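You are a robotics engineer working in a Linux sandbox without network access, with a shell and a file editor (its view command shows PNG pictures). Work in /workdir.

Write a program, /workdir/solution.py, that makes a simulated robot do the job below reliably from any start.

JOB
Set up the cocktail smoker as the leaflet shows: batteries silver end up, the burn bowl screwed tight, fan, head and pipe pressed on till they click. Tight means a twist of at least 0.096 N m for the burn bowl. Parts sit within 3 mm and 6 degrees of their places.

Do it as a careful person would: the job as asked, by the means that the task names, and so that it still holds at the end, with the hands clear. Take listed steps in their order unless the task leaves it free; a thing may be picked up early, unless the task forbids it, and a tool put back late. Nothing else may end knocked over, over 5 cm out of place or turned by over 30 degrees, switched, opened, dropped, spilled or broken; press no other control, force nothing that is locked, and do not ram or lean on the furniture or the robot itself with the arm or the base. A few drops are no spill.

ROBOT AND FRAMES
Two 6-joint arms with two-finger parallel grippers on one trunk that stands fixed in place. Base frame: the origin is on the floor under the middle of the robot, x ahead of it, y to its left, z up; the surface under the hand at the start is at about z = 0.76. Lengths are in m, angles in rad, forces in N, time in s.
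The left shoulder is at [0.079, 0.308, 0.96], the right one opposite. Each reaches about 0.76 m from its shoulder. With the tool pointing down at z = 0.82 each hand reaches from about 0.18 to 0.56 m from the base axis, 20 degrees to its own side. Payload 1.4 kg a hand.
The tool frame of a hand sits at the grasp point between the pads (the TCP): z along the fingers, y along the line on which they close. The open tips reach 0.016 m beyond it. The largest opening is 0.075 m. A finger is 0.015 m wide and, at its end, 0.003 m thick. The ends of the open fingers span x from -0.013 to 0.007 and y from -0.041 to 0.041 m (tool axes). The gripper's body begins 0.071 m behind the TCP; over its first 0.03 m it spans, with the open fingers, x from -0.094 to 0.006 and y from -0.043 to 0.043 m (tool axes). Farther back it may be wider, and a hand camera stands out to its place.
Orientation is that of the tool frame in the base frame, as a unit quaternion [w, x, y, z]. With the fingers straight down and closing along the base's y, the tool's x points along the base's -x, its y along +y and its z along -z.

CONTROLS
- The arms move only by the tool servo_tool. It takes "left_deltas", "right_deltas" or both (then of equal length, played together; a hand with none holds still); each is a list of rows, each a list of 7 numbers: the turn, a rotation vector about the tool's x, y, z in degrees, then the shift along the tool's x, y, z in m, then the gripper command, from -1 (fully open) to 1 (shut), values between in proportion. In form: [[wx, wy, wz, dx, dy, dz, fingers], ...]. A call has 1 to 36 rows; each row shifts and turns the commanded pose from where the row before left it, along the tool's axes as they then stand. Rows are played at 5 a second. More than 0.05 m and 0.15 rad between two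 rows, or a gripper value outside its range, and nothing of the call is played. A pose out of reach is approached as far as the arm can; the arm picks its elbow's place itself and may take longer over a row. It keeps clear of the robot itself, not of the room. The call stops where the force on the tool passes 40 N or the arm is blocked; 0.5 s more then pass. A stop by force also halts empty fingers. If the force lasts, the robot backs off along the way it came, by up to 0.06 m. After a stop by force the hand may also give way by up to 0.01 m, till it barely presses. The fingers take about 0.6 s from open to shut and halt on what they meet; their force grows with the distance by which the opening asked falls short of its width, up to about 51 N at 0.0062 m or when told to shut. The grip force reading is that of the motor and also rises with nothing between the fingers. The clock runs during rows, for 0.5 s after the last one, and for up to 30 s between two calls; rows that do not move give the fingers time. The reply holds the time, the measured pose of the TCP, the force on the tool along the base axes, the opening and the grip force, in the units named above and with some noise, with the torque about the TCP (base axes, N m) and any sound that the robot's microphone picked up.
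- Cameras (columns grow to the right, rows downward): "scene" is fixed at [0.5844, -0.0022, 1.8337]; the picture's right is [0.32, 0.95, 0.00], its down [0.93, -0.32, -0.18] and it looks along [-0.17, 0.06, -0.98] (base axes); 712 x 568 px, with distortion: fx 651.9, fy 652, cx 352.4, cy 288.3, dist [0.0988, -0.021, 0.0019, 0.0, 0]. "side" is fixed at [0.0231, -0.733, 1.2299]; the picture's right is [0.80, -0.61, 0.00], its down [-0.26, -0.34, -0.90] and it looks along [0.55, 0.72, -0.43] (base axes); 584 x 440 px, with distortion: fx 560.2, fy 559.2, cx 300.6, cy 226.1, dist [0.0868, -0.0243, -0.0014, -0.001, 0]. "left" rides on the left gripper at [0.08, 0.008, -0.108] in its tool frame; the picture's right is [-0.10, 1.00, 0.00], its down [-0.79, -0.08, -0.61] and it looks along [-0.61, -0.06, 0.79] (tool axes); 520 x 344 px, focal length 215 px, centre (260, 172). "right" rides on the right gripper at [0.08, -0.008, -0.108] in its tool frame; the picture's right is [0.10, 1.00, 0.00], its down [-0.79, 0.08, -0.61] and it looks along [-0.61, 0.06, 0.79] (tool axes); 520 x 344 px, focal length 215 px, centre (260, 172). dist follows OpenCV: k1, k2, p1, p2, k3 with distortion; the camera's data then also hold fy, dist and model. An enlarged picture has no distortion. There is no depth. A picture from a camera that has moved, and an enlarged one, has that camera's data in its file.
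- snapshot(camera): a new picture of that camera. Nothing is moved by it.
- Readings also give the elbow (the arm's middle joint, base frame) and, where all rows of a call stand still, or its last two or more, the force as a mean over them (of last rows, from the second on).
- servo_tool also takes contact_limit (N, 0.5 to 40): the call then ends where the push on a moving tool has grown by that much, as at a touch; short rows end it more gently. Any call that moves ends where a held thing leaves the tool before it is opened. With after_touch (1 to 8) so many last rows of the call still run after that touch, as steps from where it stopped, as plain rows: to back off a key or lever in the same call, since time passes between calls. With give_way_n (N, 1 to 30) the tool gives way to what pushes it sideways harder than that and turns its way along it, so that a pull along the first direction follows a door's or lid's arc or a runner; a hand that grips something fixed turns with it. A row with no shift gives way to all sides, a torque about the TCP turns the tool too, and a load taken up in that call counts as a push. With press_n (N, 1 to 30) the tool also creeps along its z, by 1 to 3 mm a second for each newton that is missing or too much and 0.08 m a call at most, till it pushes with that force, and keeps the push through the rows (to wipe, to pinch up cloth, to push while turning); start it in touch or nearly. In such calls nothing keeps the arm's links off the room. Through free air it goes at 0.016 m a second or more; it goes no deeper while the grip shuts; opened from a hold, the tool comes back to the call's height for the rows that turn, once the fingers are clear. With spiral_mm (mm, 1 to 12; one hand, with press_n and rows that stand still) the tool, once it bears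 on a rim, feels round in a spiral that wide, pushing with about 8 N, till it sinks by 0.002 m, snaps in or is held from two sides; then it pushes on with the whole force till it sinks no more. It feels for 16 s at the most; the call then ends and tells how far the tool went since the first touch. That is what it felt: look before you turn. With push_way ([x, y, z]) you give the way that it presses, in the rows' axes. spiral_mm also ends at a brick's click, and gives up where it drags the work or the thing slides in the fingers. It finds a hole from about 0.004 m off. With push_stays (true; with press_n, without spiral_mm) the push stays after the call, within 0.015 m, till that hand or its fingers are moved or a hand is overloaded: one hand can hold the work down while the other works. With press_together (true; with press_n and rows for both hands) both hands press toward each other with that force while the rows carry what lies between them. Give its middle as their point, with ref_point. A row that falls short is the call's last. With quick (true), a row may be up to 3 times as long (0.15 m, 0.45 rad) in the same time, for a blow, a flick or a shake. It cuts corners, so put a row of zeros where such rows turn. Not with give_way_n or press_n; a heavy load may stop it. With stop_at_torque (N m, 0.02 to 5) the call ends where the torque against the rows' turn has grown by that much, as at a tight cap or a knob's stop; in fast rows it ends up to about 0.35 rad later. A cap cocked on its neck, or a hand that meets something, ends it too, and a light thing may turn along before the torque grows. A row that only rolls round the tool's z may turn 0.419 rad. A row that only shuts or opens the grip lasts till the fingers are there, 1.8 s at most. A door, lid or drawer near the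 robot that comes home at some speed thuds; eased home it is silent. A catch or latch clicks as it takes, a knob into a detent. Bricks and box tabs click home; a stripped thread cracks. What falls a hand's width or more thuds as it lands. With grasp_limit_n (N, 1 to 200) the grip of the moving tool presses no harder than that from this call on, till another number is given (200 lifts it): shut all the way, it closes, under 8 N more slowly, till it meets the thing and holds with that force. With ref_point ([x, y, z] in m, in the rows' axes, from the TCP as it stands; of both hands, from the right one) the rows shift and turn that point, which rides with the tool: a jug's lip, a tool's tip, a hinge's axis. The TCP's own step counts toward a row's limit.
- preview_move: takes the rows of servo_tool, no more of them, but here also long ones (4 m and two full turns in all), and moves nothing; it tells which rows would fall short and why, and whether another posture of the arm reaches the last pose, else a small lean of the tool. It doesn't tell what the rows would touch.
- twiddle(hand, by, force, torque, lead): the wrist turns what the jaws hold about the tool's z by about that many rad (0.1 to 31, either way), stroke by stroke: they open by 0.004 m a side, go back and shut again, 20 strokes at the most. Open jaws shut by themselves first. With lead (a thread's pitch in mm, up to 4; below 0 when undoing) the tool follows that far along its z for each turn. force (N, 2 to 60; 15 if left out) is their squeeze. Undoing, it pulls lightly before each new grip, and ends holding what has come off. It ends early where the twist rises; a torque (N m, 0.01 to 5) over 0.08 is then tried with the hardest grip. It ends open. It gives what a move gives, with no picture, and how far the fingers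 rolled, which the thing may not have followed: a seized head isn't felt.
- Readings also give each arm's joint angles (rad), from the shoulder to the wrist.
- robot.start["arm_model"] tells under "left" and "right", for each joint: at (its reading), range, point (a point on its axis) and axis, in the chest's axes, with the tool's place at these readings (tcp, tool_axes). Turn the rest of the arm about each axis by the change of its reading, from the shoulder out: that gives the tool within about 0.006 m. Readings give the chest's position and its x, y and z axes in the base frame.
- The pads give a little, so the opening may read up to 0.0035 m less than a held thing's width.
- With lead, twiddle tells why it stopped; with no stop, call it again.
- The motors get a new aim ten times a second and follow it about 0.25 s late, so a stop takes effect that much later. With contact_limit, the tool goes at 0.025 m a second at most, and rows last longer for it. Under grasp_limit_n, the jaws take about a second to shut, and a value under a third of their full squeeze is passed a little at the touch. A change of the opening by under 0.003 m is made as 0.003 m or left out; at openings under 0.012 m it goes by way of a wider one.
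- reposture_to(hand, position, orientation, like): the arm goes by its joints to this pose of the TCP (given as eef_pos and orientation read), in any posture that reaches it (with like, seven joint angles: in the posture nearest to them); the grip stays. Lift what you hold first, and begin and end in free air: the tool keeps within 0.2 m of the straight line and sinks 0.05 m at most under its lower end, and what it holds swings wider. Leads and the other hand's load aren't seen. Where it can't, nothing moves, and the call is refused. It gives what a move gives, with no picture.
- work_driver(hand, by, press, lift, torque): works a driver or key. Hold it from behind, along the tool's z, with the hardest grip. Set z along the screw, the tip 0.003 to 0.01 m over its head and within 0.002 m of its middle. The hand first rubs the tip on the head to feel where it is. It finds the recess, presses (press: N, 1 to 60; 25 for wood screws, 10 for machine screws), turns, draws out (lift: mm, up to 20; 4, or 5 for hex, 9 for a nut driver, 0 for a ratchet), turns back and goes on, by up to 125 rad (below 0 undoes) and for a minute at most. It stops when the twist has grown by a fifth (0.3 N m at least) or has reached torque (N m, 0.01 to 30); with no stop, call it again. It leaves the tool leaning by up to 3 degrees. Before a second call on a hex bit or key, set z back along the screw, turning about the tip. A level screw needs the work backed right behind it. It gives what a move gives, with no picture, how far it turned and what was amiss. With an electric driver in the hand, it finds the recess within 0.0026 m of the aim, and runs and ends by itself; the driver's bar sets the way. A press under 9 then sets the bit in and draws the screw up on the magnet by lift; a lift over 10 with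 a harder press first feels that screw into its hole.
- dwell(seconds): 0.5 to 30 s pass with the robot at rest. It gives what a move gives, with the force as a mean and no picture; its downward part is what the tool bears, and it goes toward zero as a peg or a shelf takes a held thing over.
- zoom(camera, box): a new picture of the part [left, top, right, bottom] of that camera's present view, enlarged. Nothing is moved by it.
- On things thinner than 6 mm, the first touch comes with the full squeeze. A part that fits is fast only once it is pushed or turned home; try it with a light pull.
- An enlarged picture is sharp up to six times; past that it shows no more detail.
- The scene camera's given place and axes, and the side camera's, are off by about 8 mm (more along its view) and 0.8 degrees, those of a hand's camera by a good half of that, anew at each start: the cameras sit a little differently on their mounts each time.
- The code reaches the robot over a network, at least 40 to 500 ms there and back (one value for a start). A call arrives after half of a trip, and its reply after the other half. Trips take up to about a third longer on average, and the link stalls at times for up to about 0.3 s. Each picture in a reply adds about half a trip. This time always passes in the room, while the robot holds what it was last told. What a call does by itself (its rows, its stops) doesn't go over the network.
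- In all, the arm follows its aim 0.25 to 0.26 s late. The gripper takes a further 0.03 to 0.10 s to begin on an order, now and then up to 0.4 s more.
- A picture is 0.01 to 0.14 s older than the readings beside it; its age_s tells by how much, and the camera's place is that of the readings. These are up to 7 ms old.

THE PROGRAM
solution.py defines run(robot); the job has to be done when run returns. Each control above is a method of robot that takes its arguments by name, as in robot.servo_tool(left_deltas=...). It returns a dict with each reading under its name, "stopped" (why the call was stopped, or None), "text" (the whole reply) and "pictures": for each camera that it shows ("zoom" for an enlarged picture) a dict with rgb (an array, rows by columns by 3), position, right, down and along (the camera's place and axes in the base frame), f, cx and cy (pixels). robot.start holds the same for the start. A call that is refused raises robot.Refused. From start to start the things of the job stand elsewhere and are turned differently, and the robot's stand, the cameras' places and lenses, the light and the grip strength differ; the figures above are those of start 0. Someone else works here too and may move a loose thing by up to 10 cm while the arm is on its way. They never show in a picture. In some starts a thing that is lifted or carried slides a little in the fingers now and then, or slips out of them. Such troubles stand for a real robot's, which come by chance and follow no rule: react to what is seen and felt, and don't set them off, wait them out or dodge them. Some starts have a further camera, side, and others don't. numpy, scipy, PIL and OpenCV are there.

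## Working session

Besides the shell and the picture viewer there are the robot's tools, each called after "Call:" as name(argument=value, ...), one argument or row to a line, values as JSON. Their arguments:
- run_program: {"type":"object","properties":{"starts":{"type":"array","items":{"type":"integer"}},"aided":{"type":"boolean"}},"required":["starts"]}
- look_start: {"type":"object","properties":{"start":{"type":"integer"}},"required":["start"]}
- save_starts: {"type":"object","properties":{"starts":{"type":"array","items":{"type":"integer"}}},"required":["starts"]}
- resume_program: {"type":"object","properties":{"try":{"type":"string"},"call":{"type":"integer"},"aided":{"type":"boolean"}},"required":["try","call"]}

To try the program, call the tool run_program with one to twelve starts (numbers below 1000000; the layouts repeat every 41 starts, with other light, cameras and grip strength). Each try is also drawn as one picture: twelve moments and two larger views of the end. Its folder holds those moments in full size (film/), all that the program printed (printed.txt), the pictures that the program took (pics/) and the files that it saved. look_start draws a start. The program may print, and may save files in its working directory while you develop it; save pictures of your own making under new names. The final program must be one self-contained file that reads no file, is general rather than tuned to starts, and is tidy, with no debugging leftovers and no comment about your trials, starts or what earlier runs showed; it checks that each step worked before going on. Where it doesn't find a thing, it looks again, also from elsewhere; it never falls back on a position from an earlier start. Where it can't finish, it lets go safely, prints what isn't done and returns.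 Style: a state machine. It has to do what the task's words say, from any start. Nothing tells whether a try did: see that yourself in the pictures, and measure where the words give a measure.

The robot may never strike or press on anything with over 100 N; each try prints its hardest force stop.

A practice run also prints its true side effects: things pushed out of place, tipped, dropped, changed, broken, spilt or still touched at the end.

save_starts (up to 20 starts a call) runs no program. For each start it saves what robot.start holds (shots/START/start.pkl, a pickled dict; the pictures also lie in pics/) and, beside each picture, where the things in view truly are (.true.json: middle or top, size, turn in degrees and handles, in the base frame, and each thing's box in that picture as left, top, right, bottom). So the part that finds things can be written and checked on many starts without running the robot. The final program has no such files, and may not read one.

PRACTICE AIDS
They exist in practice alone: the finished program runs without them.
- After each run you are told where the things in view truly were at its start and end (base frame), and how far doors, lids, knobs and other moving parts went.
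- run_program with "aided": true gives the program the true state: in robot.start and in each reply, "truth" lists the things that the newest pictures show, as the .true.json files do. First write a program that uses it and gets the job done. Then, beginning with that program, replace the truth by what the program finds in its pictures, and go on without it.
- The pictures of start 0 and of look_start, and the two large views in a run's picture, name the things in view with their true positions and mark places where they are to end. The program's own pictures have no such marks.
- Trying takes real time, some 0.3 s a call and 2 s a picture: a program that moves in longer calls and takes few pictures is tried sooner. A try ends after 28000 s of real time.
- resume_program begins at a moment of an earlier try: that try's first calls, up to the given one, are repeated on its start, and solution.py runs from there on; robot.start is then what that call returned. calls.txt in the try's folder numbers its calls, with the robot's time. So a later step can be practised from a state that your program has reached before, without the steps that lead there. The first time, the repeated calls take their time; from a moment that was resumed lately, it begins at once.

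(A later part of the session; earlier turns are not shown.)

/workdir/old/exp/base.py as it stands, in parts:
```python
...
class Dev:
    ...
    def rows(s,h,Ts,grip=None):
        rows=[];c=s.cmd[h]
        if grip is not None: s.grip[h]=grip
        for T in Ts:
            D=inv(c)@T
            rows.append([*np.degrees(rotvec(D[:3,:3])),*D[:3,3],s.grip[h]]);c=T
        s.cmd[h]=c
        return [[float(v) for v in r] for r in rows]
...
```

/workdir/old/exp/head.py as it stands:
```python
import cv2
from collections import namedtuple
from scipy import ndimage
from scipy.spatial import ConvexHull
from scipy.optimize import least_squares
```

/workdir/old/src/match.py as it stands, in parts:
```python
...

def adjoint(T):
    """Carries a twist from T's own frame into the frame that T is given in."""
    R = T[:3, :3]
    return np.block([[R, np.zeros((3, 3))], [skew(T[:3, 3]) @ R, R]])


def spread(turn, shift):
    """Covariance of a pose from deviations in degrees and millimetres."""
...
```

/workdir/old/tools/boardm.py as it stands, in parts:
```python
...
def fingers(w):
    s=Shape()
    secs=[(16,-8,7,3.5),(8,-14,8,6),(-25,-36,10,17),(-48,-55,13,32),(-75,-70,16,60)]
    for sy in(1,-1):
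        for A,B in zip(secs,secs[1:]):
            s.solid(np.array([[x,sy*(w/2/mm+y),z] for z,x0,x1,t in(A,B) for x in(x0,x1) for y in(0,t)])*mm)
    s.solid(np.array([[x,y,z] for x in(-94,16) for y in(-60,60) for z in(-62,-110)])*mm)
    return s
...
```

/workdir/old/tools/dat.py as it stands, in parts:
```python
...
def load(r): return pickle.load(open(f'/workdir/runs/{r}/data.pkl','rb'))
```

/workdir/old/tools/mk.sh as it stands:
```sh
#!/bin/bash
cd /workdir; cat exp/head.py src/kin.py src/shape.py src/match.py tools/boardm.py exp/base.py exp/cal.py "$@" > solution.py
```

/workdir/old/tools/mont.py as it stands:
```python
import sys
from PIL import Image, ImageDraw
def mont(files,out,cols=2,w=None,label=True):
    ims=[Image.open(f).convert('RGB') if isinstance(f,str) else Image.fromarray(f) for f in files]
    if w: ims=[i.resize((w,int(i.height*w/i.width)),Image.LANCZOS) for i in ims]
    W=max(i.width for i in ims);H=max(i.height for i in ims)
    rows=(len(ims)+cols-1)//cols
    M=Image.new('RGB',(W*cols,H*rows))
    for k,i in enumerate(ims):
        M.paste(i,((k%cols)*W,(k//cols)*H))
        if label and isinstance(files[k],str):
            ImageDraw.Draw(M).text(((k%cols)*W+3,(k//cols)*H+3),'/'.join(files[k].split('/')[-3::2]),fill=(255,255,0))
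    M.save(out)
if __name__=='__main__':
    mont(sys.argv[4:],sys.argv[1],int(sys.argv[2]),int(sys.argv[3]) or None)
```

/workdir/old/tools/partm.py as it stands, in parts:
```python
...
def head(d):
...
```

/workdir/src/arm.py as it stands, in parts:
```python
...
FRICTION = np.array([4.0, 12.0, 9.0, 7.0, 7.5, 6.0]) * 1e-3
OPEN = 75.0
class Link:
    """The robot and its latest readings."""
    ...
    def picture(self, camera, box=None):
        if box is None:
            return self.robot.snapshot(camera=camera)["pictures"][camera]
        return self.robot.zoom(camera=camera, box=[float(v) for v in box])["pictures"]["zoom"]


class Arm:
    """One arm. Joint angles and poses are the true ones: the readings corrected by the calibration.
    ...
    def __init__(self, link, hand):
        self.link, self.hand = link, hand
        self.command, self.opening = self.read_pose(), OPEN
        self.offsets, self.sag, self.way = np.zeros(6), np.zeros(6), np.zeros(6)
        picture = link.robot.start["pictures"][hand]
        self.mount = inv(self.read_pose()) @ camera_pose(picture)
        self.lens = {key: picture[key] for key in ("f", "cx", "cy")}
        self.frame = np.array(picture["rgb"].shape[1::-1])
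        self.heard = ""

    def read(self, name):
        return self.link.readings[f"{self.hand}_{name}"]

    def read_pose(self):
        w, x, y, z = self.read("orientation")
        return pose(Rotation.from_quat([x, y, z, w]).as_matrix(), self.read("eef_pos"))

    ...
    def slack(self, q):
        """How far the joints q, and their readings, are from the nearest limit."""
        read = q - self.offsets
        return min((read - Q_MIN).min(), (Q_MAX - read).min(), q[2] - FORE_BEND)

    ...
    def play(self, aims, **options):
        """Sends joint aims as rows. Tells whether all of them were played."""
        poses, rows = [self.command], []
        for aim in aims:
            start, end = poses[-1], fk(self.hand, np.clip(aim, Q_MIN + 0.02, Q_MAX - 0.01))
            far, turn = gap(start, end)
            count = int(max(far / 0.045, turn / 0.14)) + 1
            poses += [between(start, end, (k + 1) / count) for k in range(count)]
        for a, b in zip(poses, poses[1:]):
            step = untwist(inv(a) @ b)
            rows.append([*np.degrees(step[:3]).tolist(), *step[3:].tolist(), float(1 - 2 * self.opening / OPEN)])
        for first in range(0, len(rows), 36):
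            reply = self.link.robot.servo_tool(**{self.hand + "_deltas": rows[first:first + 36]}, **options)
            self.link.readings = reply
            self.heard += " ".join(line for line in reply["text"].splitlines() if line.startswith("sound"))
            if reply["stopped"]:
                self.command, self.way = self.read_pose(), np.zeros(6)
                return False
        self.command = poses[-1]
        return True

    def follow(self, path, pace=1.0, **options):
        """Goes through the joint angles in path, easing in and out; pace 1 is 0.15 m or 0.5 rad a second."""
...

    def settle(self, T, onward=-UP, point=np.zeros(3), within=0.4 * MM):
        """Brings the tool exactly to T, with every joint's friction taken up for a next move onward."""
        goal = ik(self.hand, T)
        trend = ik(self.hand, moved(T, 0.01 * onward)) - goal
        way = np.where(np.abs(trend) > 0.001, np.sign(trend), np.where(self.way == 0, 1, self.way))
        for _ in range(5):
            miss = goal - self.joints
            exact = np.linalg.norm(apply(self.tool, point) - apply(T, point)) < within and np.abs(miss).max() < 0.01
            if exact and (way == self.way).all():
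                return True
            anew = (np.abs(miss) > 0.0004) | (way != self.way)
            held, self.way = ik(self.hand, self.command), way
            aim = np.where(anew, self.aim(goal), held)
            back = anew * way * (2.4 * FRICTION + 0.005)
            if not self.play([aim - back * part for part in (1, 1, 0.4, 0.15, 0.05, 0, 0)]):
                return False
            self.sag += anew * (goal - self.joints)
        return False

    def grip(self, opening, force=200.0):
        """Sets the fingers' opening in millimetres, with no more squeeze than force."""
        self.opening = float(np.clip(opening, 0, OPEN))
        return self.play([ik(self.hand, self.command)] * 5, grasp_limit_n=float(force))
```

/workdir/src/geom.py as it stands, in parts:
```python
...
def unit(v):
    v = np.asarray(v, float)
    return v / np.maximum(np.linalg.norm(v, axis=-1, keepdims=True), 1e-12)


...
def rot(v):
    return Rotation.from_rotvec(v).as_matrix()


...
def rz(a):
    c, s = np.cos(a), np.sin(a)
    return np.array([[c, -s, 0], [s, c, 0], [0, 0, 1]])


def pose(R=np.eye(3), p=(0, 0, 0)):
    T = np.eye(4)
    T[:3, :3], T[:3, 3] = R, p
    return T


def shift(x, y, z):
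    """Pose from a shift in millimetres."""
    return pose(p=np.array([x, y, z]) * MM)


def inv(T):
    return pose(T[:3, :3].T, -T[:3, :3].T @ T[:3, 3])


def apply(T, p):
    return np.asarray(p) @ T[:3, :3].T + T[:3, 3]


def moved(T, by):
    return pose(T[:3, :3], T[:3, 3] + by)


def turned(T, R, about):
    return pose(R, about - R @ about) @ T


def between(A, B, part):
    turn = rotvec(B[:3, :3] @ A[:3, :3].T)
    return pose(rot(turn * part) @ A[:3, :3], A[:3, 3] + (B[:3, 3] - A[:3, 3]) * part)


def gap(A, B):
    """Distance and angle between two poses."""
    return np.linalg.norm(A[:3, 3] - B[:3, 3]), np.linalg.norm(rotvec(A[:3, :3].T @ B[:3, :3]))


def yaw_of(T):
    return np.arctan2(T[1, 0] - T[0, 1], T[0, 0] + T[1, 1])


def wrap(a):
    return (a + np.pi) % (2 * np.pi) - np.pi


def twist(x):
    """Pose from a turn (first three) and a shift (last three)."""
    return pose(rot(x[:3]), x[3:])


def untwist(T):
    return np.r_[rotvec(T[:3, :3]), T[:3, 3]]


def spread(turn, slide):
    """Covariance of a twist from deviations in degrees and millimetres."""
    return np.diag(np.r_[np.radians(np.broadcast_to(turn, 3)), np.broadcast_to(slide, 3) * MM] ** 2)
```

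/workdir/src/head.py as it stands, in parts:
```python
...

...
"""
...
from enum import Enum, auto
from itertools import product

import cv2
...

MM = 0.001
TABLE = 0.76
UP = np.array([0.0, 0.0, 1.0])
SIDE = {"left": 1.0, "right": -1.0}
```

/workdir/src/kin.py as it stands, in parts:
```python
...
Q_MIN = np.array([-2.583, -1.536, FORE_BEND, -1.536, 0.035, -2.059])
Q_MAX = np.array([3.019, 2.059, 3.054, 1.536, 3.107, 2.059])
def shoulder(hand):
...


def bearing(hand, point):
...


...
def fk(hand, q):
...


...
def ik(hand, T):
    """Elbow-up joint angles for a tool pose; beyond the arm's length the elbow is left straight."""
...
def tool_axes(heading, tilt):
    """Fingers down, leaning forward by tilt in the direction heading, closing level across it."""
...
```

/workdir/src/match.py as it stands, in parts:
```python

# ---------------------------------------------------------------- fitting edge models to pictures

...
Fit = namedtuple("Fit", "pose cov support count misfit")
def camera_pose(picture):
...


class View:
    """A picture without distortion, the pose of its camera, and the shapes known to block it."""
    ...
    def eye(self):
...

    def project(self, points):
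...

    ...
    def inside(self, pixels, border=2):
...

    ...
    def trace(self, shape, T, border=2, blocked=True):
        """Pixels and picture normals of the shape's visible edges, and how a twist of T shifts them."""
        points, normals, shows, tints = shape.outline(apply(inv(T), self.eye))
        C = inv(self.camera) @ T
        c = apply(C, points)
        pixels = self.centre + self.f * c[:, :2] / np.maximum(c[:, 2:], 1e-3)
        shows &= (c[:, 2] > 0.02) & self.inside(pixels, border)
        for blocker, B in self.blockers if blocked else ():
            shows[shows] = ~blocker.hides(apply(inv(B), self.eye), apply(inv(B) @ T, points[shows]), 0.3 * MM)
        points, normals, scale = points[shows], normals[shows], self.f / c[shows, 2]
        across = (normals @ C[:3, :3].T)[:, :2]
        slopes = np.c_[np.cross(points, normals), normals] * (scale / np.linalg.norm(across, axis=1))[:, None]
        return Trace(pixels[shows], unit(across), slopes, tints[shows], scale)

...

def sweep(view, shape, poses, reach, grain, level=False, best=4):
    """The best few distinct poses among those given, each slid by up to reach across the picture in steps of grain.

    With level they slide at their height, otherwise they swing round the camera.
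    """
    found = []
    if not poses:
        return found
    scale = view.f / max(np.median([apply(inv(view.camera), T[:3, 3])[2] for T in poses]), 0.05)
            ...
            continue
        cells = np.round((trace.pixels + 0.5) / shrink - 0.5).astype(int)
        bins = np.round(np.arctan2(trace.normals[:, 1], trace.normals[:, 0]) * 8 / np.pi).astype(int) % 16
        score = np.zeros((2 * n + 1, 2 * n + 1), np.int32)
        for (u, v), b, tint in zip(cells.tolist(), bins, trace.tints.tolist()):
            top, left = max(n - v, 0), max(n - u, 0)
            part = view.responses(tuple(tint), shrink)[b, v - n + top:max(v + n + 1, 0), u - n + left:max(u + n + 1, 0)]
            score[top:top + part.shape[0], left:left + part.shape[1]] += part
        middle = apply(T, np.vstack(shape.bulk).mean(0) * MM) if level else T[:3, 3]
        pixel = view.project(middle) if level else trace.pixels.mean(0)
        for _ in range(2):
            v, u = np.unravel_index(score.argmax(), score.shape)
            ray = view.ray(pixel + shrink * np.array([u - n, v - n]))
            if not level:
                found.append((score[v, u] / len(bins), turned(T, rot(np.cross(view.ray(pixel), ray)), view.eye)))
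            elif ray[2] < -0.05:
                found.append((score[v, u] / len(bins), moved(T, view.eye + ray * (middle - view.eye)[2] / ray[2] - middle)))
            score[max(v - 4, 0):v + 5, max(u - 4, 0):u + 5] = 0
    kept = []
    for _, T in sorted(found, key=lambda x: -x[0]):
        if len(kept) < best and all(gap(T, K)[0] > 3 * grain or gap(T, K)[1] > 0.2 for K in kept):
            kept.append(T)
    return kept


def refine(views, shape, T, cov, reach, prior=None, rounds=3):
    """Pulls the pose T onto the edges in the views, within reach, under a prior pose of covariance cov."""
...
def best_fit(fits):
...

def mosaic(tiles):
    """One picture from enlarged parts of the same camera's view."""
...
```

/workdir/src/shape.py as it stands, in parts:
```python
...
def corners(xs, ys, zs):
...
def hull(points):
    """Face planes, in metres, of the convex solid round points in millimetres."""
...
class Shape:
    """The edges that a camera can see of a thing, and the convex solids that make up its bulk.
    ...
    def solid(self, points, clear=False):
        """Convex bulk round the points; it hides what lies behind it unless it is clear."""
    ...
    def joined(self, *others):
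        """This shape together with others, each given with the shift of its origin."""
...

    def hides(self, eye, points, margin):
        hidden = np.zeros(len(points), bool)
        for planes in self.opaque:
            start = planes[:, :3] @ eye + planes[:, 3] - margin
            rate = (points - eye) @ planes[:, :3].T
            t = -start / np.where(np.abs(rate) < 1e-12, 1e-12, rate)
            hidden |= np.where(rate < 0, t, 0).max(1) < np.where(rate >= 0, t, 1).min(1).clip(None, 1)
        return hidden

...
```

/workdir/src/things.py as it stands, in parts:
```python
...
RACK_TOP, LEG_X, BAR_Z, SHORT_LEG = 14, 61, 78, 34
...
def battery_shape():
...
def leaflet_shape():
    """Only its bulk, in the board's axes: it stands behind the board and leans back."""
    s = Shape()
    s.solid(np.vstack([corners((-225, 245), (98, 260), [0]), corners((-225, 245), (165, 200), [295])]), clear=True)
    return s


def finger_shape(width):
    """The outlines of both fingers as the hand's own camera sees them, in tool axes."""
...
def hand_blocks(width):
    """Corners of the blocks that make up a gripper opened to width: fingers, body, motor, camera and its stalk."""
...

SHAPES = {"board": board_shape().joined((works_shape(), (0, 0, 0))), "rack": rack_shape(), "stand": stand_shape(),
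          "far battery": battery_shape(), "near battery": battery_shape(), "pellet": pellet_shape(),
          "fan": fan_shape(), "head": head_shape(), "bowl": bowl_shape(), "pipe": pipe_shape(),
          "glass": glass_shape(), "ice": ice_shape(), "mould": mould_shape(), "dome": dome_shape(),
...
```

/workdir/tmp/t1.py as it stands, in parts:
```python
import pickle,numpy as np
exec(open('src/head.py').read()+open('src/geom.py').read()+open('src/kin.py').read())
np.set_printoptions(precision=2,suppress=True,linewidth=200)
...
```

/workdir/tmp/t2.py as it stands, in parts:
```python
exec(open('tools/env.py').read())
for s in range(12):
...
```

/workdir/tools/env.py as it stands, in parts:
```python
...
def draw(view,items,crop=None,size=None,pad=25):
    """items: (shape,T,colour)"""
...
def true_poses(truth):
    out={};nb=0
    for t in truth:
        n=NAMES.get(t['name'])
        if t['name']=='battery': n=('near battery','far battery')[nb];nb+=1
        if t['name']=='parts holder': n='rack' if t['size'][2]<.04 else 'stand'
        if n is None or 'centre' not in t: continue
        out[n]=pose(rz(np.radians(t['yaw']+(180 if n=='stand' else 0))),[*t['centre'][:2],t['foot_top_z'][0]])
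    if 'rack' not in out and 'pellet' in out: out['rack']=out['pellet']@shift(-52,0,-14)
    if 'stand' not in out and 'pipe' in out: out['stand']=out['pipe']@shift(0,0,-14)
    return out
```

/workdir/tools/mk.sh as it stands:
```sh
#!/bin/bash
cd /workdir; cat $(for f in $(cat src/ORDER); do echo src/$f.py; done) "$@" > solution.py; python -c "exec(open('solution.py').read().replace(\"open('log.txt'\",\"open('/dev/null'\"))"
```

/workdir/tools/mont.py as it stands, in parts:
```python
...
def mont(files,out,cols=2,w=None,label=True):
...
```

View /workdir/tmp/a.png

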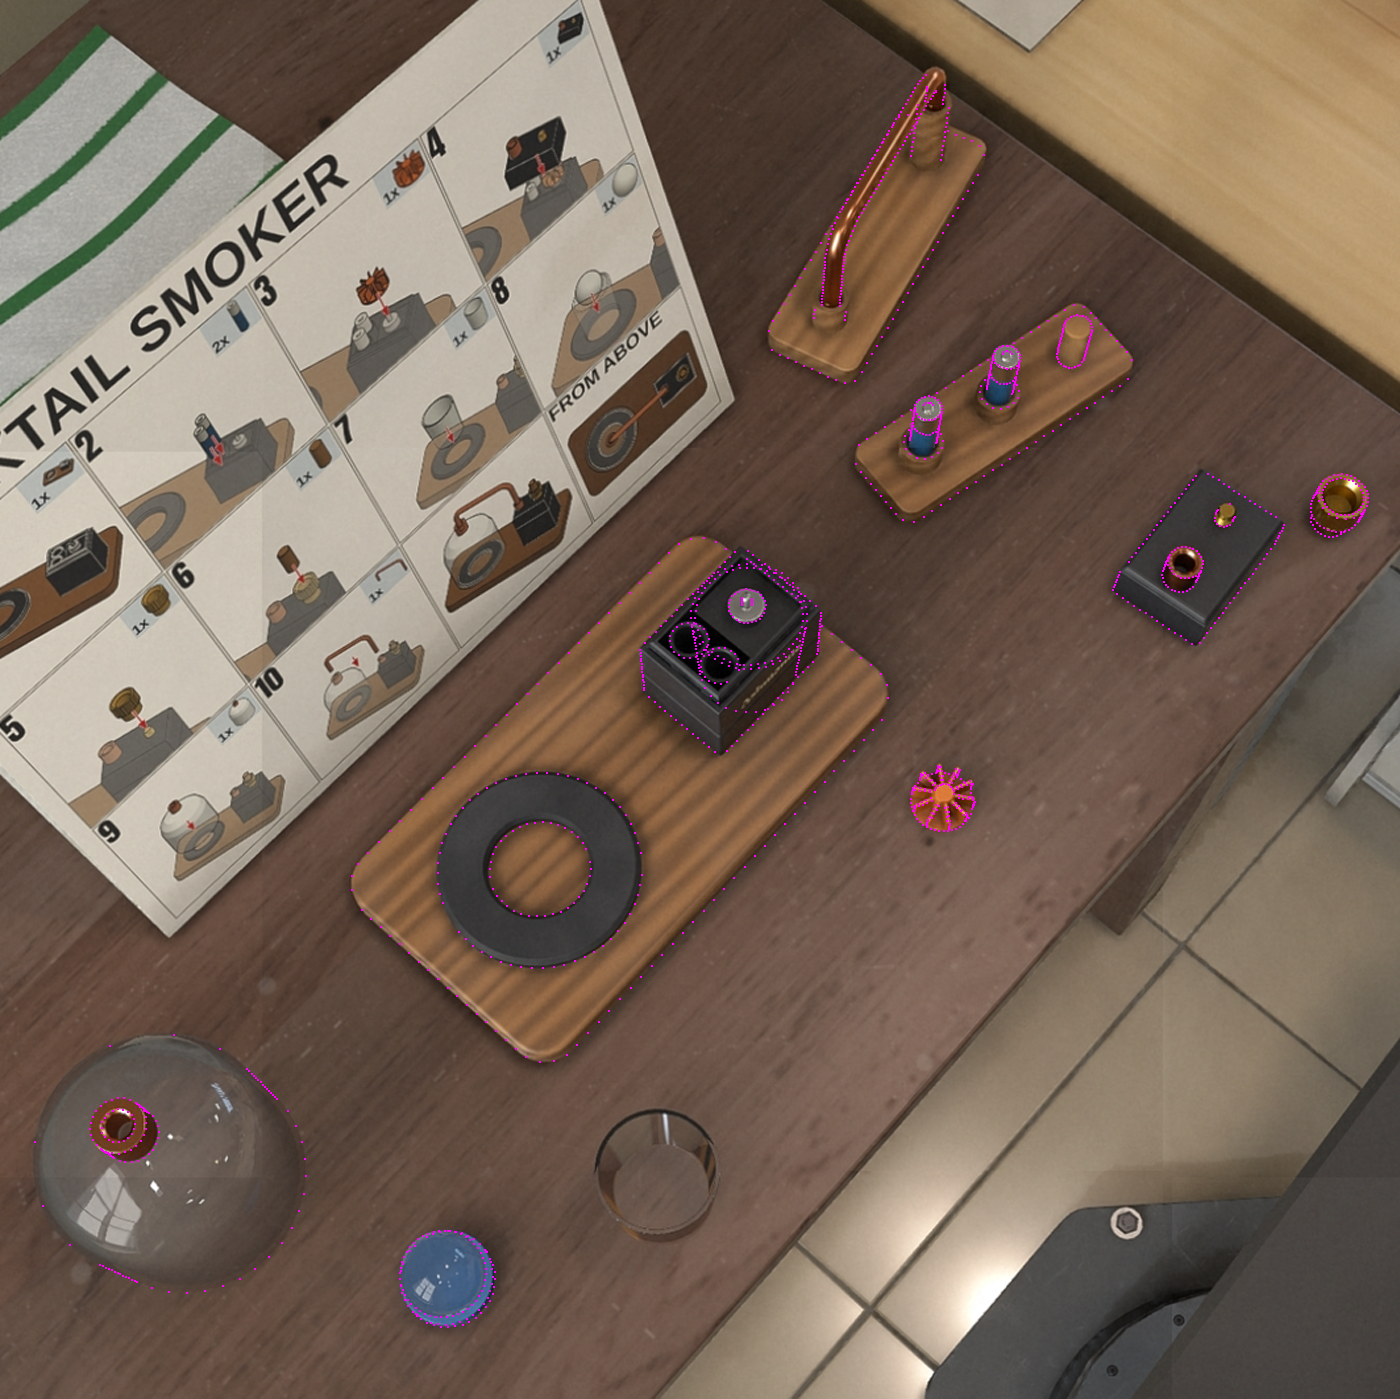

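```bash
cd /workdir && python - <<'E'
s=open('src/things.py').read()
s=s.replace('"far battery": battery_shape(), "near battery": battery_shape()','"first battery": battery_shape(), "second battery": battery_shape()')
s=s.replace('''

SHAPES = {''','''

@lru_cache(None)
def hand_shape(width):
    s = Shape()
    for block in hand_blocks(width):
        s.solid(block)
    return s


SHAPES = {''')
s+='''HOLDERS = {"rack": {"first battery": (-52, 0, RACK_TOP), "second battery": (0, 0, RACK_TOP), "pellet": (52, 0, RACK_TOP)},
           "stand": {"pipe": (0, 0, RACK_TOP)}, "mould": {"ice": (0, 0, 3)}}
'''
open('src/things.py','w').write(s)
s=open('src/head.py').read()
s=s.replace("from itertools import product","from functools import cached_property, lru_cache\nfrom itertools import product")
open('src/head.py','w').write(s)
s=open('src/shape.py').read()
s=s.replace('''    def hides(self, eye''','''    @cached_property
    def box(self):
        """Lowest and highest corner in metres."""
        return np.vstack(self.bulk).min(0) * MM, np.vstack(self.bulk).max(0) * MM

    @cached_property
    def hulls(self):
        return [hull(points) for points in self.bulk]

    def distance(self, points, most):
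        """How near the points come to the bulk, up to most."""
        points = points[np.maximum(self.box[0] - points, points - self.box[1]).max(1) < most]
        if len(points):
            most = min(most, *((points @ planes[:, :3].T + planes[:, 3]).max(1).min() for planes in self.hulls))
        return most

    def hides(self, eye''')
open('src/shape.py','w').write(s)
s=open('src/match.py').read()
s=s.replace('''            shows[shows] = ~blocker.hides(apply(inv(B), self.eye), apply(inv(B) @ T, points[shows]), 0.3 * MM)
''','''            if blocker is not shape:
                shows[shows] = ~blocker.hides(apply(inv(B), self.eye), apply(inv(B) @ T, points[shows]), 0.3 * MM)
''')
s=s.replace("level=False, best=4):","level=False, best=4, allowed=None):")
s=s.replace('''            kept.append(T)
''','''            if allowed is None or allowed(T):
                kept.append(T)
''')
s=s.replace("apply(T, np.vstack(shape.bulk).mean(0) * MM) if level else T[:3, 3]","apply(T, np.mean(shape.box, 0))")
open('src/match.py','w').write(s)
s=open('src/arm.py').read()
a=s.index("        poses, rows = [self.command], []");b=s.index("        for first in range(0, len(rows), 36):")
s=s[:a]+'''        command, rows = self.command, []
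        for aim in aims:
            start, end = command, fk(self.hand, np.clip(aim, Q_MIN + 0.02, Q_MAX - 0.01))
            far, turn = gap(start, end)
            count = int(max(far / 0.045, turn / 0.14)) + 1
            for k in range(count):
                step = untwist(inv(command) @ between(start, end, (k + 1) / count))
                turn, slide = np.round(np.degrees(step[:3]), 2), np.round(step[3:], 4)
                rows.append([*turn.tolist(), *slide.tolist(), float(1 - 2 * self.opening / OPEN)])
                command = command @ pose(rot(np.radians(turn)), slide)
'''+s[b:].replace("self.command = poses[-1]","self.command = command")
s=s.replace('''"""Sends joint aims as rows. Tells whether all of them were played."""''','''"""Sends joint aims as rows, rounded as the robot takes them. Tells whether all of them were played."""''')
a=s.index("    def settle(");b=s.index("    def grip(")
s=s[:a]+'''    def settle(self, T, point=np.zeros(3), within=0.4 * MM):
        """Nudges the joints till a point of the tool is where the pose T puts it."""
        goal = ik(self.hand, T)
        for _ in range(8):
            miss = goal - self.joints
            slip = (apply(T, point) - apply(self.tool, point)) * [1, 1, 0.4]
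            if np.linalg.norm(slip) < within and np.abs(miss).max() < 0.012:
                return True
            reverses = (np.sign(miss) != self.way) & (np.abs(miss) > 0.0015)
            step = np.where(reverses, miss + np.sign(miss) * (np.abs(self.way) + 0.7) * FRICTION, 0.8 * miss)
            self.way = np.where(reverses, np.sign(miss), self.way)
            aim = ik(self.hand, self.command)
            if not self.play([aim + step * part for part in (0.7, 0.9, 1, 1)]):
                return False
            self.sag = ik(self.hand, self.command) - self.joints + self.offsets - self.way * FRICTION
        return False

'''+s[b:]
s=s.replace('''        self.heard = ""

''','''        self.heard, self.load, self.hold = "", None, np.eye(4)

''')
open('src/arm.py','w').write(s)
s=open('tools/env.py').read().replace("('near battery','far battery')","('first battery','second battery')")
open('tools/env.py','w').write(s)
E
cat > src/room.py <<'E'


# ---------------------------------------------------------------- keeping clear

FAR = 0.06
COUNTER_SIDE, COUNTER_TOP = -0.47, 0.93


def skin(block, step):
    """Points over the faces of a block that is given by its eight corners."""
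    block = block.reshape(2, 2, 2, 3)
    sizes = [np.linalg.norm(np.diff(block, axis=k), axis=-1).max() for k in range(3)]
    grid = np.array(list(product(*[np.linspace(0, 1, int(size / step) + 2) for size in sizes])))
    grid = grid[((grid == 0) | (grid == 1)).any(1)]
    return np.einsum("ni,nj,nk,ijkd->nd", *np.stack([1 - grid, grid], -1).transpose(1, 0, 2), block)


@lru_cache(None)
def hand_skin(width):
    return np.vstack([skin(block, np.clip(4 - block[:, 2].max() / 6, 4, 14)) for block in hand_blocks(width)]) * MM


class Room:
    """Where the things stand, and ways for the hands among them."""

    def __init__(self, arms):
        self.arms, self.places = arms, {}

    def bodies(self, but=None):
        """Shapes and poses of the standing things, and of the hands and their loads save for the arm but."""
        found = {name: (SHAPES[name], T) for name, T in self.places.items()}
        for arm in self.arms.values():
            if arm is not but:
                found[arm.hand] = hand_shape(round(max(arm.width, 0))), arm.tool
                if arm.load:
                    found[arm.load] = SHAPES[arm.load], arm.tool @ arm.hold
        return found

    @staticmethod
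    def clearance(points, bodies):
        least = min(FAR, np.maximum(points[:, 1] - COUNTER_SIDE, points[:, 2] - COUNTER_TOP).min())
        for shape, T in bodies:
            least = shape.distance(apply(inv(T), points), least)
        return least

    def gauge(self, arm, width, ignore=()):
        """A function that tells how near this hand, at a tool pose, comes to anything but the table."""
        bodies = [body for name, body in self.bodies(arm).items() if name not in ignore]
        return lambda T: self.clearance(apply(T, hand_skin(round(width))), bodies)

    def route(self, arm, goal, margin):
        """Joint angles from here to goal: the lowest way that keeps the margin, else the clearest."""
        points = hand_skin(round(max(arm.width, 0)))
        if arm.load:
            points = np.vstack([points, apply(arm.hold, np.vstack(SHAPES[arm.load].bulk) * MM)])
        bodies = list(self.bodies(arm).values())

        def room_at(T):
            return min(self.clearance(apply(T, points), bodies), apply(T, points)[:, 2].min() - TABLE)

        ends = [fk(arm.hand, q) for q in (arm.joints, goal)]
        tight = [(T, room_at(T) - 0.002) for T in ends]
        routes = []
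        for lift, back in ((0, 0), (0.04, 0), (0.08, 0), (0.08, 0.05), (0.12, 0.03), (0.12, 0.09), (0.17, 0.07), (0.22, 0.12)):
            level = min(T[2, 3] for T in ends) + lift
            stops = [arm.joints]
            for T in ends:
                inward = unit((shoulder(arm.hand) - T[:3, 3]) * [1, 1, 0]) * min(back, max(T[0, 3] - 0.3, 0))
                stops.append(ik(arm.hand, moved(T, inward + UP * max(level - T[2, 3], 0))))
            stops = [stops[0], *(np.clip(q, Q_MIN + arm.offsets + 0.1, Q_MAX + arm.offsets - 0.05) for q in stops[1:]), goal]
            stops = stops if lift else stops[::3]
            path = np.vstack([np.linspace(a, b, int(np.abs(b - a).max() / 0.04) + 2) for a, b in zip(stops, stops[1:])])
            spare = min(room_at(T) - min(margin, *(room + 0.2 * gap(T, end)[0] for end, room in tight))
                        for T in (fk(arm.hand, q) for q in path))
            if spare >= 0:
                return path
            routes.append((spare, path))
        return max(routes, key=lambda route: route[0])[1]

    def travel(self, arm, T, margin=0.03):
        return arm.follow(self.route(arm, ik(arm.hand, T), margin), 0.8 if arm.load else 1.2)

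    def park(self, arm):
        spot = np.array([0.18, 0.44 * SIDE[arm.hand], 1.08])
        T = pose(tool_axes(bearing(arm.hand, spot), 0.3), spot)
        return gap(arm.tool, T)[0] < 0.02 or self.travel(arm, T, 0.04)
E
cat > src/sight.py <<'E'


# ---------------------------------------------------------------- seeing

Search = namedtuple("Search", "span step grain least")
SEARCHES = {"board": Search(360, 6, 5, 0.5), "rack": Search(360, 8, 4, 0.55), "stand": Search(360, 8, 4, 0.5),
            "head": Search(360, 12, 3, 0.55), "fan": Search(36, 12, 1.5, 0.6), "bowl": Search(1, 1, 1.5, 0.55),
            "mould": Search(1, 1, 2, 0.6), "dome": Search(1, 1, 3, 0.45), "glass": Search(1, 1, 2, 0.42)}
BOARD_VIEWS = ((10, 0, 0.16, 0.17), (25, 30, 0.12, 0.15), (20, -40, 0.12, 0.16), (30, 0, 0.08, 0.14),
               (0, 0, 0.22, 0.14), (5, 25, 0.2, 0.2), (35, -20, 0.1, 0.19))


def standing(T, height=TABLE):
    return pose(rz(yaw_of(T)), [T[0, 3], T[1, 3], height])


def outer_points(name, T):
    return apply(T, np.vstack(SHAPES[name].bulk) * MM)


class Sight:
    """Takes pictures, finds the things in them, and calibrates the arms."""

    def __init__(self, link, room):
        self.link, self.room = link, room
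        self.scene = camera_pose(link.robot.start["pictures"]["scene"])
        self.sightings, self.fingers = [], {}

    def tiled(self, camera, count):
        height, width = self.link.robot.start["pictures"][camera]["rgb"].shape[:2]
        size = np.array([width, height])
        boxes = [np.r_[np.maximum(size * at / count - 4, 0), np.minimum(size * (at + 1) / count + 4, size)]
                 for at in np.array(list(product(range(count), repeat=2)))]
        return mosaic([self.link.picture(camera, box) for box in boxes])

    def look(self, arm, points=None, margin=0.0):
        """A view from a hand's camera, enlarged on the points if there are any."""
        box = None
        if points is not None:
            c = apply(inv(arm.camera), points)
            depth = np.maximum(c[:, 2:], 0.03)
            pixels = [arm.lens["cx"], arm.lens["cy"]] + arm.lens["f"] * c[:, :2] / depth
            pad = arm.lens["f"] * margin / depth.min()
            low, high = np.clip([pixels.min(0) - pad, pixels.max(0) + pad], 0, arm.frame)
            half = arm.frame / 2 * np.clip(((high - low) / arm.frame).max(), 1 / 6, 1)
            middle = np.clip((low + high) / 2, half, arm.frame - half)
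            box = np.r_[middle - half, middle + half]
        view = View(self.link.picture(arm.hand, box), arm.camera)
        view.blockers = list(self.room.bodies().values())
        return view

    def spot(self, view, shape, search, others):
        """Best fit of a shape that stands anywhere on the table, clear of the other things."""
        reach = np.clip((view.eye[2] - TABLE) * (0.09 if search.span > 1 else 0.055), 0.03, 0.1)
        spots = corners(np.arange(0.26 + reach, 0.82, 2 * reach), np.arange(-0.55 + reach, 0.58, 2 * reach), [TABLE])
        spots = spots[view.inside(view.project(spots), -0.1 * view.size.max())]
        poses = [pose(rz(a), p) for a in np.radians(np.arange(0, search.span, search.step)) for p in spots]
        bulk, middle = np.vstack(shape.bulk) * MM, np.mean(shape.box, 0)

        def free(T):
            sight_line = np.linspace(apply(T, middle), view.eye, 40)
            return min(self.room.clearance(p, others) for p in (apply(T, bulk), sight_line)) > -0.004

        found = sweep(view, shape, poses, 1.1 * reach, search.grain * MM, level=True, best=8, allowed=free)
        return best_fit([refine([view], shape, T, spread((0.3, 0.3, 6), (6, 6, 2)), 0.006, rounds=4) for T in found])

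    def survey(self, view, names, riders):
        """Finds the named things in a view from above, holders together with their riders. Returns those found."""
        places, found = self.room.places, []
        for name in names:
            carried = {rider: at for rider, at in HOLDERS.get(name, {}).items() if rider in riders}
            shape = SHAPES[name].joined(*((SHAPES[rider], at) for rider, at in carried.items()))
            others = [(SHAPES[other], T) for other, T in places.items()
                      if other in found or other not in (*names, *riders)]
            fit = self.spot(view, shape, SEARCHES[name], others)
            if fit.support > SEARCHES[name].least:
                found.append(name)
                places[name] = standing(fit.pose)
                places.update({rider: places[name] @ shift(*at) for rider, at in carried.items()})
                if name == "board":
                    places["leaflet"] = places[name]
        return found

    def vantage(self, arm, target, tilt, swing, back, up):
        """Tool pose that lies back from and above the target, or None if the arm can't be there."""
        heading = bearing(arm.hand, target) + np.radians(swing) * np.array([0.6, 1])
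        T = pose(tool_axes(heading[1], np.radians(tilt)), target + up * UP - back * rz(heading[0])[:, 0])
        free = arm.slack(ik(arm.hand, T)) > 0.12 and self.room.gauge(arm, OPEN)(T) > 0.035
        return T if free else None

    def fit_board(self, arm, reach):
        """The board as this hand's camera sees it, and the views taken."""
        shape, B = SHAPES["board"], self.room.places["board"]
        views = [self.look(arm)]
        rolls = np.radians(np.arange(-9, 10, 3)) if reach > 0.02 else [0.0]
        axis = unit(B[:3, 3] - views[0].eye)
        found = sweep(views[0], shape, [turned(B, rot(axis * a), B[:3, 3]) for a in rolls], reach, 2 * MM)
        B = best_fit([refine(views, shape, T, spread(4, 10), 0.008, rounds=4) for T in found] or
                     [Fit(B, None, 0, 0, 0)]).pose
        for xs, height in (((45, 120), 85), ((-115, -10), 25)):
            views.append(self.look(arm, apply(B, corners(xs, (-35, 35), (15, height)) * MM), 0.005))
        return refine(views, shape, B, spread(4, 10), 0.004), views

    def fit_fingers(self, arm, views):
        """Finds the camera's mount from views of the fingers, taken at the present opening."""
        shape, prior = finger_shape(arm.width), inv(arm.given_mount)
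        for view in views:
            view.camera, view.blockers = np.eye(4), []
        cov = np.linalg.inv(adjoint(prior)) @ spread(0.6, 4) @ np.linalg.inv(adjoint(prior)).T
        starts = [moved(prior, np.array(by) * MM) for by in product((-5, 0, 5), repeat=3)]
        fit = best_fit([refine(views, shape, T, cov, 0.003, prior, 4) for T in starts])
        if fit.support > 0.45:
            self.fingers[arm.hand] = fit.pose, fit.cov + spread(0.1, 0.2)
        else:
            self.fingers[arm.hand] = prior, cov
        return fit

    def calibrate(self, arm):
        """Views the board from several sides to find the arm's joint offsets. Tells whether enough views fitted."""
        finger_views, count = [], 0
        arm.opening = 44.0
        for spec in BOARD_VIEWS:
            T = self.vantage(arm, apply(self.room.places["board"], [-0.03 * SIDE[arm.hand], 0, 0.03]), *spec)
            if count == 5 or T is None or not self.room.travel(arm, T, 0.04):
                continue
            fit, views = self.fit_board(arm, 0.07 if count == 0 else 0.035 if count == 1 else 0.015)
            finger_views.append(self.look(arm, apply(arm.tool, corners((-25, 7), (-32, 32), (-25, 16)) * MM)))
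            if fit.support > 0.6:
                count += 1
                self.sightings.append((arm, arm.joints - arm.offsets, inv(fit.pose) @ arm.camera))
                self.solve()
        self.fit_fingers(arm, finger_views)
        self.solve()
        return count >= 3

    def solve(self):
        """Joint offsets, camera mounts and board pose that explain all sightings of the board."""
        arms = list(self.room.arms.values())
        board = self.room.places["board"]
        priors = [self.fingers.get(arm.hand, (inv(arm.given_mount), spread(0.6, 4))) for arm in arms]
        weights = [np.linalg.cholesky(np.linalg.inv(cov)).T for _, cov in priors]

        def unpack(x):
            mounts = [inv(tool @ twist(m)) for (tool, _), m in zip(priors, x[15:].reshape(2, 6))]
            return board @ pose(rz(x[0]), [x[1], x[2], 0]), x[3:15].reshape(2, 6), mounts

        def misses(x):
            B, offsets, mounts = unpack(x)
            out = [x[:3] / [0.015, 0.015, 0.015], x[3:15] / 0.08, weights[0] @ x[15:21], weights[1] @ x[21:]]
            for arm, q, camera in self.sightings:
                k = arms.index(arm)
                miss = untwist(inv(fk(arm.hand, q + offsets[k]) @ mounts[k]) @ B @ camera)
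                out += [np.degrees(miss[:3]) / 0.2, miss[3:] / (0.7 * MM)]
            return np.concatenate(out)

        B, offsets, mounts = unpack(least_squares(misses, np.zeros(27), loss="soft_l1", f_scale=2, x_scale=0.01).x)
        for arm, offset, mount in zip(arms, offsets, mounts):
            arm.offsets, arm.mount = offset, mount
        change = B @ inv(board)
        self.scene = change @ self.scene
        self.room.places.update({name: change @ T for name, T in self.room.places.items()})
E
python - <<'E'
s=open('/workdir/src/geom.py').read()
s=s.replace('''def spread(''','''def adjoint(T):
    """Takes a twist in the axes of T to the axes in which T is given."""
    R = T[:3, :3]
    return np.block([[R, np.zeros((3, 3))], [np.cross(T[:3, 3], R.T).T, R]])


def spread(''')
open('/workdir/src/geom.py','w').write(s)
s=open('/workdir/src/arm.py').read()
s=s.replace("self.mount = inv(self.read_pose())","self.mount = self.given_mount = inv(self.read_pose())")
open('/workdir/src/arm.py','w').write(s)
E
echo head geom kin shape things match arm room sight > src/ORDER
cat > tmp/t3.py <<'E'
exec(open('tools/env.py').read())
class R: pass
for s in map(int,sys.argv[1:]):
    pics,sc,truth=pickle.load(open(f'runs/007_start{s}/data.pkl','rb'))
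    r=R();r.start=pickle.load(open(f'shots/{s}/start.pkl','rb'));L=Link(r);room=Room({h:Arm(L,h) for h in SIDE});S=Sight(L,room)
    v=View(mosaic([p for p,_ in pics]),camera_pose(sc));tp=true_poses(truth);[tp.setdefault(k,x) for _,t in pics for k,x in true_poses(t or []).items()]
    sp=S.spot;sup=[]
    def spot(*a):
        f=sp(*a);sup.append(f.support);return f
    S.spot=spot;t0=time.time()
    found=S.survey(v,list(SEARCHES),[r for h in HOLDERS.values() for r in h])
    d0=room.places['board'][:2,3]-tp['board'][:2,3]
    print(s,'%.0fs'%(time.time()-t0),' '.join('%s %.2f %s'%(n,x,'%.0f'%(np.linalg.norm(room.places[n][:2,3]-tp[n][:2,3]-d0)*1e3) if n in found and n in tp else '-') for n,x in zip(SEARCHES,sup)))
E
(python tmp/t3.py 0 1 2 3 4 5 > tmp/o1.txt 2>&1 & python tmp/t3.py 7 6 8 9 10 11 > tmp/o2.txt 2>&1; wait); cat tmp/o1.txt tmp/o2.txt
```

```text
0 11s board 0.83 0 rack 0.70 2 stand 0.80 3 head 0.66 3 fan 0.91 2 bowl 0.84 3 mould 0.87 3 dome 0.85 3 glass 0.54 2
1 12s board 0.77 0 rack 0.70 2 stand 0.58 3 head 0.82 2 fan 0.89 1 bowl 0.82 2 mould 0.80 1 dome 0.82 2 glass 0.53 1
2 13s board 0.71 0 rack 0.75 2 stand 0.72 2 head 0.73 1 fan 0.90 1 bowl 0.81 1 mould 0.89 2 dome 0.75 2 glass 0.63 1
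3 15s board 0.70 0 rack 0.73 0 stand 0.37 - head 0.72 1 fan 0.87 1 bowl 0.82 0 mould 0.82 1 dome 0.81 0 glass 0.62 1
4 13s board 0.72 0 rack 0.70 5 stand 0.66 5 head 0.70 5 fan 0.90 5 bowl 0.74 6 mould 0.40 - dome 0.63 6 glass 0.49 5
5 12s board 0.73 0 rack 0.81 3 stand 0.68 4 head 0.68 5 fan 0.94 2 bowl 0.64 6 mould 0.94 9 dome 0.69 10 glass 0.80 6
7 15s board 0.70 0 rack 0.75 2 stand 0.64 4 head 0.65 2 fan 0.87 1 bowl 0.90 3 mould 0.91 5 dome 0.64 4 glass 0.76 3
6 12s board 0.74 0 rack 0.72 4 stand 0.75 4 head 0.77 3 fan 0.89 2 bowl 0.87 5 mould 0.86 2 dome 0.74 2 glass 0.54 2
8 12s board 0.77 0 rack 0.77 2 stand 0.75 1 head 0.69 1 fan 0.89 2 bowl 0.76 3 mould 0.90 1 dome 0.71 1 glass 0.71 1
9 16s board 0.70 0 rack 0.76 1 stand 0.63 1 head 0.64 1 fan 0.88 1 bowl 0.82 2 mould 0.91 - dome 0.62 4 glass 0.58 4
10 16s board 0.75 0 rack 0.77 2 stand 0.72 5 head 0.75 3 fan 0.90 2 bowl 0.82 4 mould 0.90 - dome 0.66 3 glass 0.59 3
11 14s board 0.80 0 rack 0.73 4 stand 0.76 5 head 0.70 5 fan 0.90 3 bowl 0.90 6 mould 0.79 4 dome 0.83 5 glass 0.59 4
```

```bash
cd /workdir && cat > tmp/t4.py <<'E'
exec(open('tools/env.py').read())
for s,n in ((3,'stand'),(4,'mould')):
    pics,sc,truth=pickle.load(open(f'runs/007_start{s}/data.pkl','rb'))
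    tp=true_poses(truth);[tp.setdefault(k,x) for _,t in pics for k,x in true_poses(t or []).items()]
    T=tp[n];eye=sc['position'];sh=SHAPES[n]
    line=np.linspace(apply(T,np.mean(sh.box,0)),eye,40)
    print(s,T[:3,3],eye,tp['board'][:3,3],[Room.clearance(p,[(SHAPES['leaflet'],tp['board'])])*1e3 for p in (line,outer_points(n,T))])
    v=View(mosaic([p for p,_ in pics]),camera_pose(sc))
    mont([draw(v,[(SHAPES[k],tp[k],(255,0,255)) for k in (n,'board','dome')],[0,1,2],700)],f'tmp/a{s}.png',1)
mont(['tmp/a3.png','tmp/a4.png'],'tmp/a.png',2)
E
python tmp/t4.py
```

```text
3 [ 0.71 -0.35  0.76] [0.66 0.15 1.83] [ 0.54 -0.01  0.76] [np.float64(-19.55314153831629), np.float64(-3.419296361383606)]
4 [0.36 0.4  0.76] [0.14 0.27 1.85] [0.53 0.08 0.76] [60.0, 60.0]
```

View /workdir/tmp/a.png

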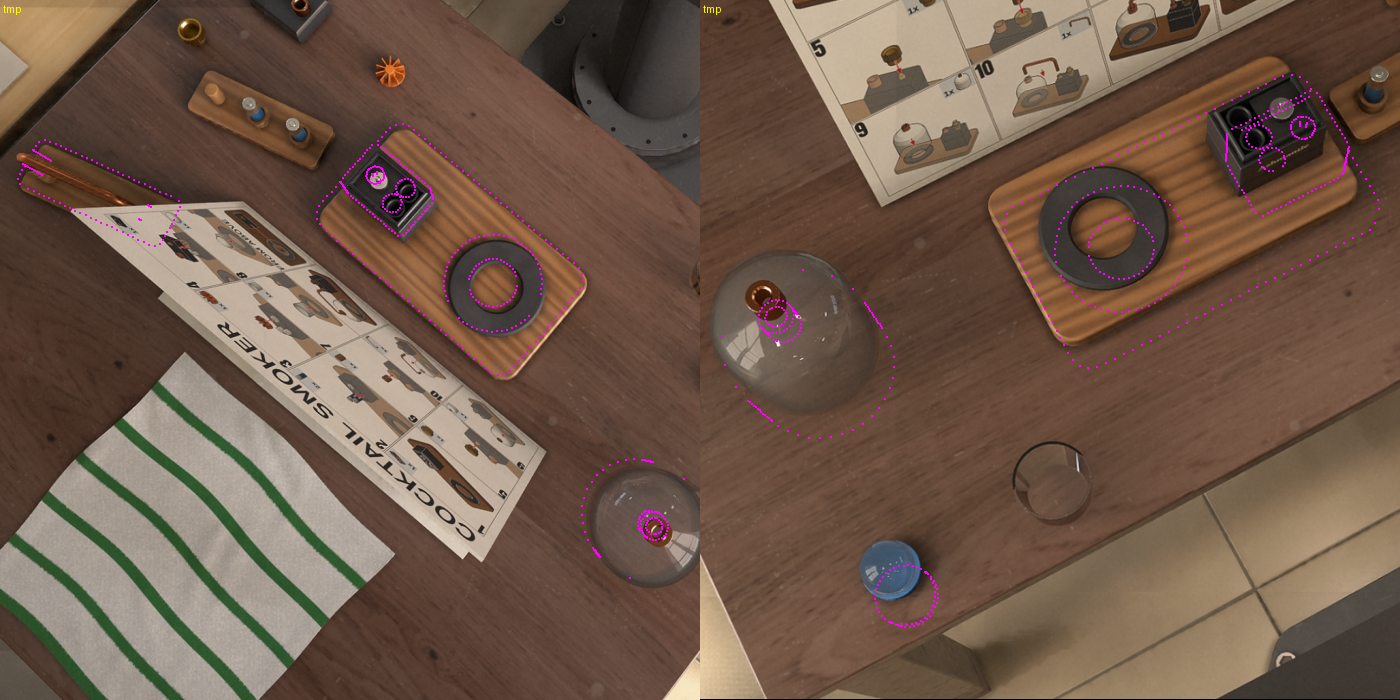

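```bash
cd /workdir && python - <<'E'
s=open('src/things.py').read()
s=s.replace("(165, 200), [295])]), clear=True)","(160, 195), [295])]))").replace("it stands behind the board and leans back","it stands behind the board like a tent")
open('src/things.py','w').write(s)
s=open('src/sight.py').read()
a=s.index("        bulk, middle = np.vstack");b=s.index("        found = sweep(view, shape, poses, 1.1")
s=s[:a]+'''        bulk, view.blockers = np.vstack(shape.bulk) * MM, others

        def free(T):
            shows = len(view.trace(shape, T).pixels) > 0.4 * len(view.trace(shape, T, -1000, blocked=False).pixels)
            return shows and self.room.clearance(apply(T, bulk), others) > -0.015

'''+s[b:]
open('src/sight.py','w').write(s)
E
cat > tmp/t4.py <<'E'
exec(open('tools/env.py').read())
s=4
pics,sc,truth=pickle.load(open(f'runs/007_start{s}/data.pkl','rb'))
v=View(mosaic([p for p,_ in pics]),camera_pose(sc));sh=SHAPES['mould'].joined((SHAPES['ice'],(0,0,3)))
for x in (.32,.34,.36):
  for T in sweep(v,sh,[pose(p=[x,.4,.76])],.066,.002,True):
    f=refine([v],sh,T,spread((0.3, 0.3, 6), (6, 6, 2)), 0.006, rounds=4);print(T[:3,3]*1e3,f.pose[:3,3]*1e3,f.support)
E
python tmp/t4.py; python tmp/t3.py 3 4
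```

```text
[379.81 402.12 760.  ] [381.83 402.83 758.28] 0.72907943443886
[375.51 393.7  760.  ] [378.56 399.47 760.32] 0.44423074381070865
[381.2  402.28 760.  ] [381.85 402.83 758.23] 0.7246906003138031
[376.91 393.86 760.  ] [378.48 399.45 760.34] 0.4367050856784537
[379.82 401.52 760.  ] [381.84 402.82 758.28] 0.7247719380984665
[375.53 393.11 760.  ] [378.53 399.45 760.3 ] 0.42155656363267063
3 20s board 0.70 0 rack 0.73 0 stand 0.47 - head 0.72 1 fan 0.87 1 bowl 0.82 0 mould 0.82 1 dome 0.81 0 glass 0.62 1
4 12s board 0.72 0 rack 0.70 5 stand 0.66 5 head 0.70 5 fan 0.90 5 bowl 0.74 6 mould 0.49 - dome 0.63 6 glass 0.49 5
```

```bash
cd /workdir && sed -i 's/poses, 1.1 \* reach, search/poses, 1.45 * reach, search/' src/sight.py && cat > exp/dev.py <<'E'


import pickle, time, traceback
np.set_printoptions(precision=2, suppress=True, linewidth=200)
LOG = open('log.txt', 'w')
def say(*a):
    print(*a, file=LOG, flush=True)
NAMES={'oak pellet':'pellet','rocks glass':'glass','ice ball':'ice','smoke dome':'dome','fan wheel':'fan','smoker head':'head','burn bowl':'bowl','smoke pipe':'pipe','ice mould':'mould','smoker board':'board'}
def true_poses(truth):
    out={};nb=0
    for t in truth or []:
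        n=NAMES.get(t['name'])
        if t['name']=='battery': n=('first battery','second battery')[nb];nb+=1
        if n is None or 'centre' not in t: continue
        out[n]=pose(rz(np.radians(t['yaw'])),[*t['centre'][:2],t['foot_top_z'][0]])
    return out
def fmt(x): return '[%.1f %.1f %.1f deg | %.1f %.1f %.1f mm]'%(*np.degrees(x[:3]),*(x[3:]*1e3))
def spy(cls,name,after):
    f=getattr(cls,name)
    def g(*a,**k):
        r=f(*a,**k);after(r,*a,**k);return r
    setattr(cls,name,g)
spy(Sight,'fit_board',lambda r,s,arm,reach:say('  board',arm.hand,'%.2f'%r[0].support,r[0].count,fmt(untwist(inv(s.room.places['board'])@r[0].pose))))
spy(Sight,'fit_fingers',lambda r,s,arm,v:say('  fingers',arm.hand,'%.2f'%r.support,r.count,fmt(untwist(arm.given_mount@r.pose)),'sd',fmt(np.sqrt(np.diag(r.cov)))))
E
cat > exp/e6.py <<'E'
def run(robot):
    t0=time.time()
    L=Link(robot);A={h:Arm(L,h) for h in SIDE};room=Room(A);S=Sight(L,room)
    for a in A.values(): room.park(a)
    found=S.survey(View(S.tiled('scene',3),S.scene),list(SEARCHES),[r for h in HOLDERS.values() for r in h])
    say(found,time.time()-t0)
    tp=true_poses(robot.start.get('truth'))
    for h in ('right','left'):
        say(S.calibrate(A[h]),time.time()-t0);room.park(A[h])
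    for a in A.values(): say(a.hand,np.degrees(a.offsets),fmt(untwist(a.given_mount@inv(a.mount))))
    for a,q,c in S.sightings: say('   res',a.hand,fmt(untwist(inv(fk(a.hand,q+a.offsets)@a.mount)@room.places['board']@c)))
    for n,T in tp.items():
        if n in room.places: say(n,(room.places[n][:3,3]-T[:3,3])*1e3,round(np.degrees(wrap(yaw_of(room.places[n])-yaw_of(T))),1) if n in('board','head','pipe') else '')
E
tools/mk.sh exp/dev.py exp/e6.py
```

```text
(no output)
```

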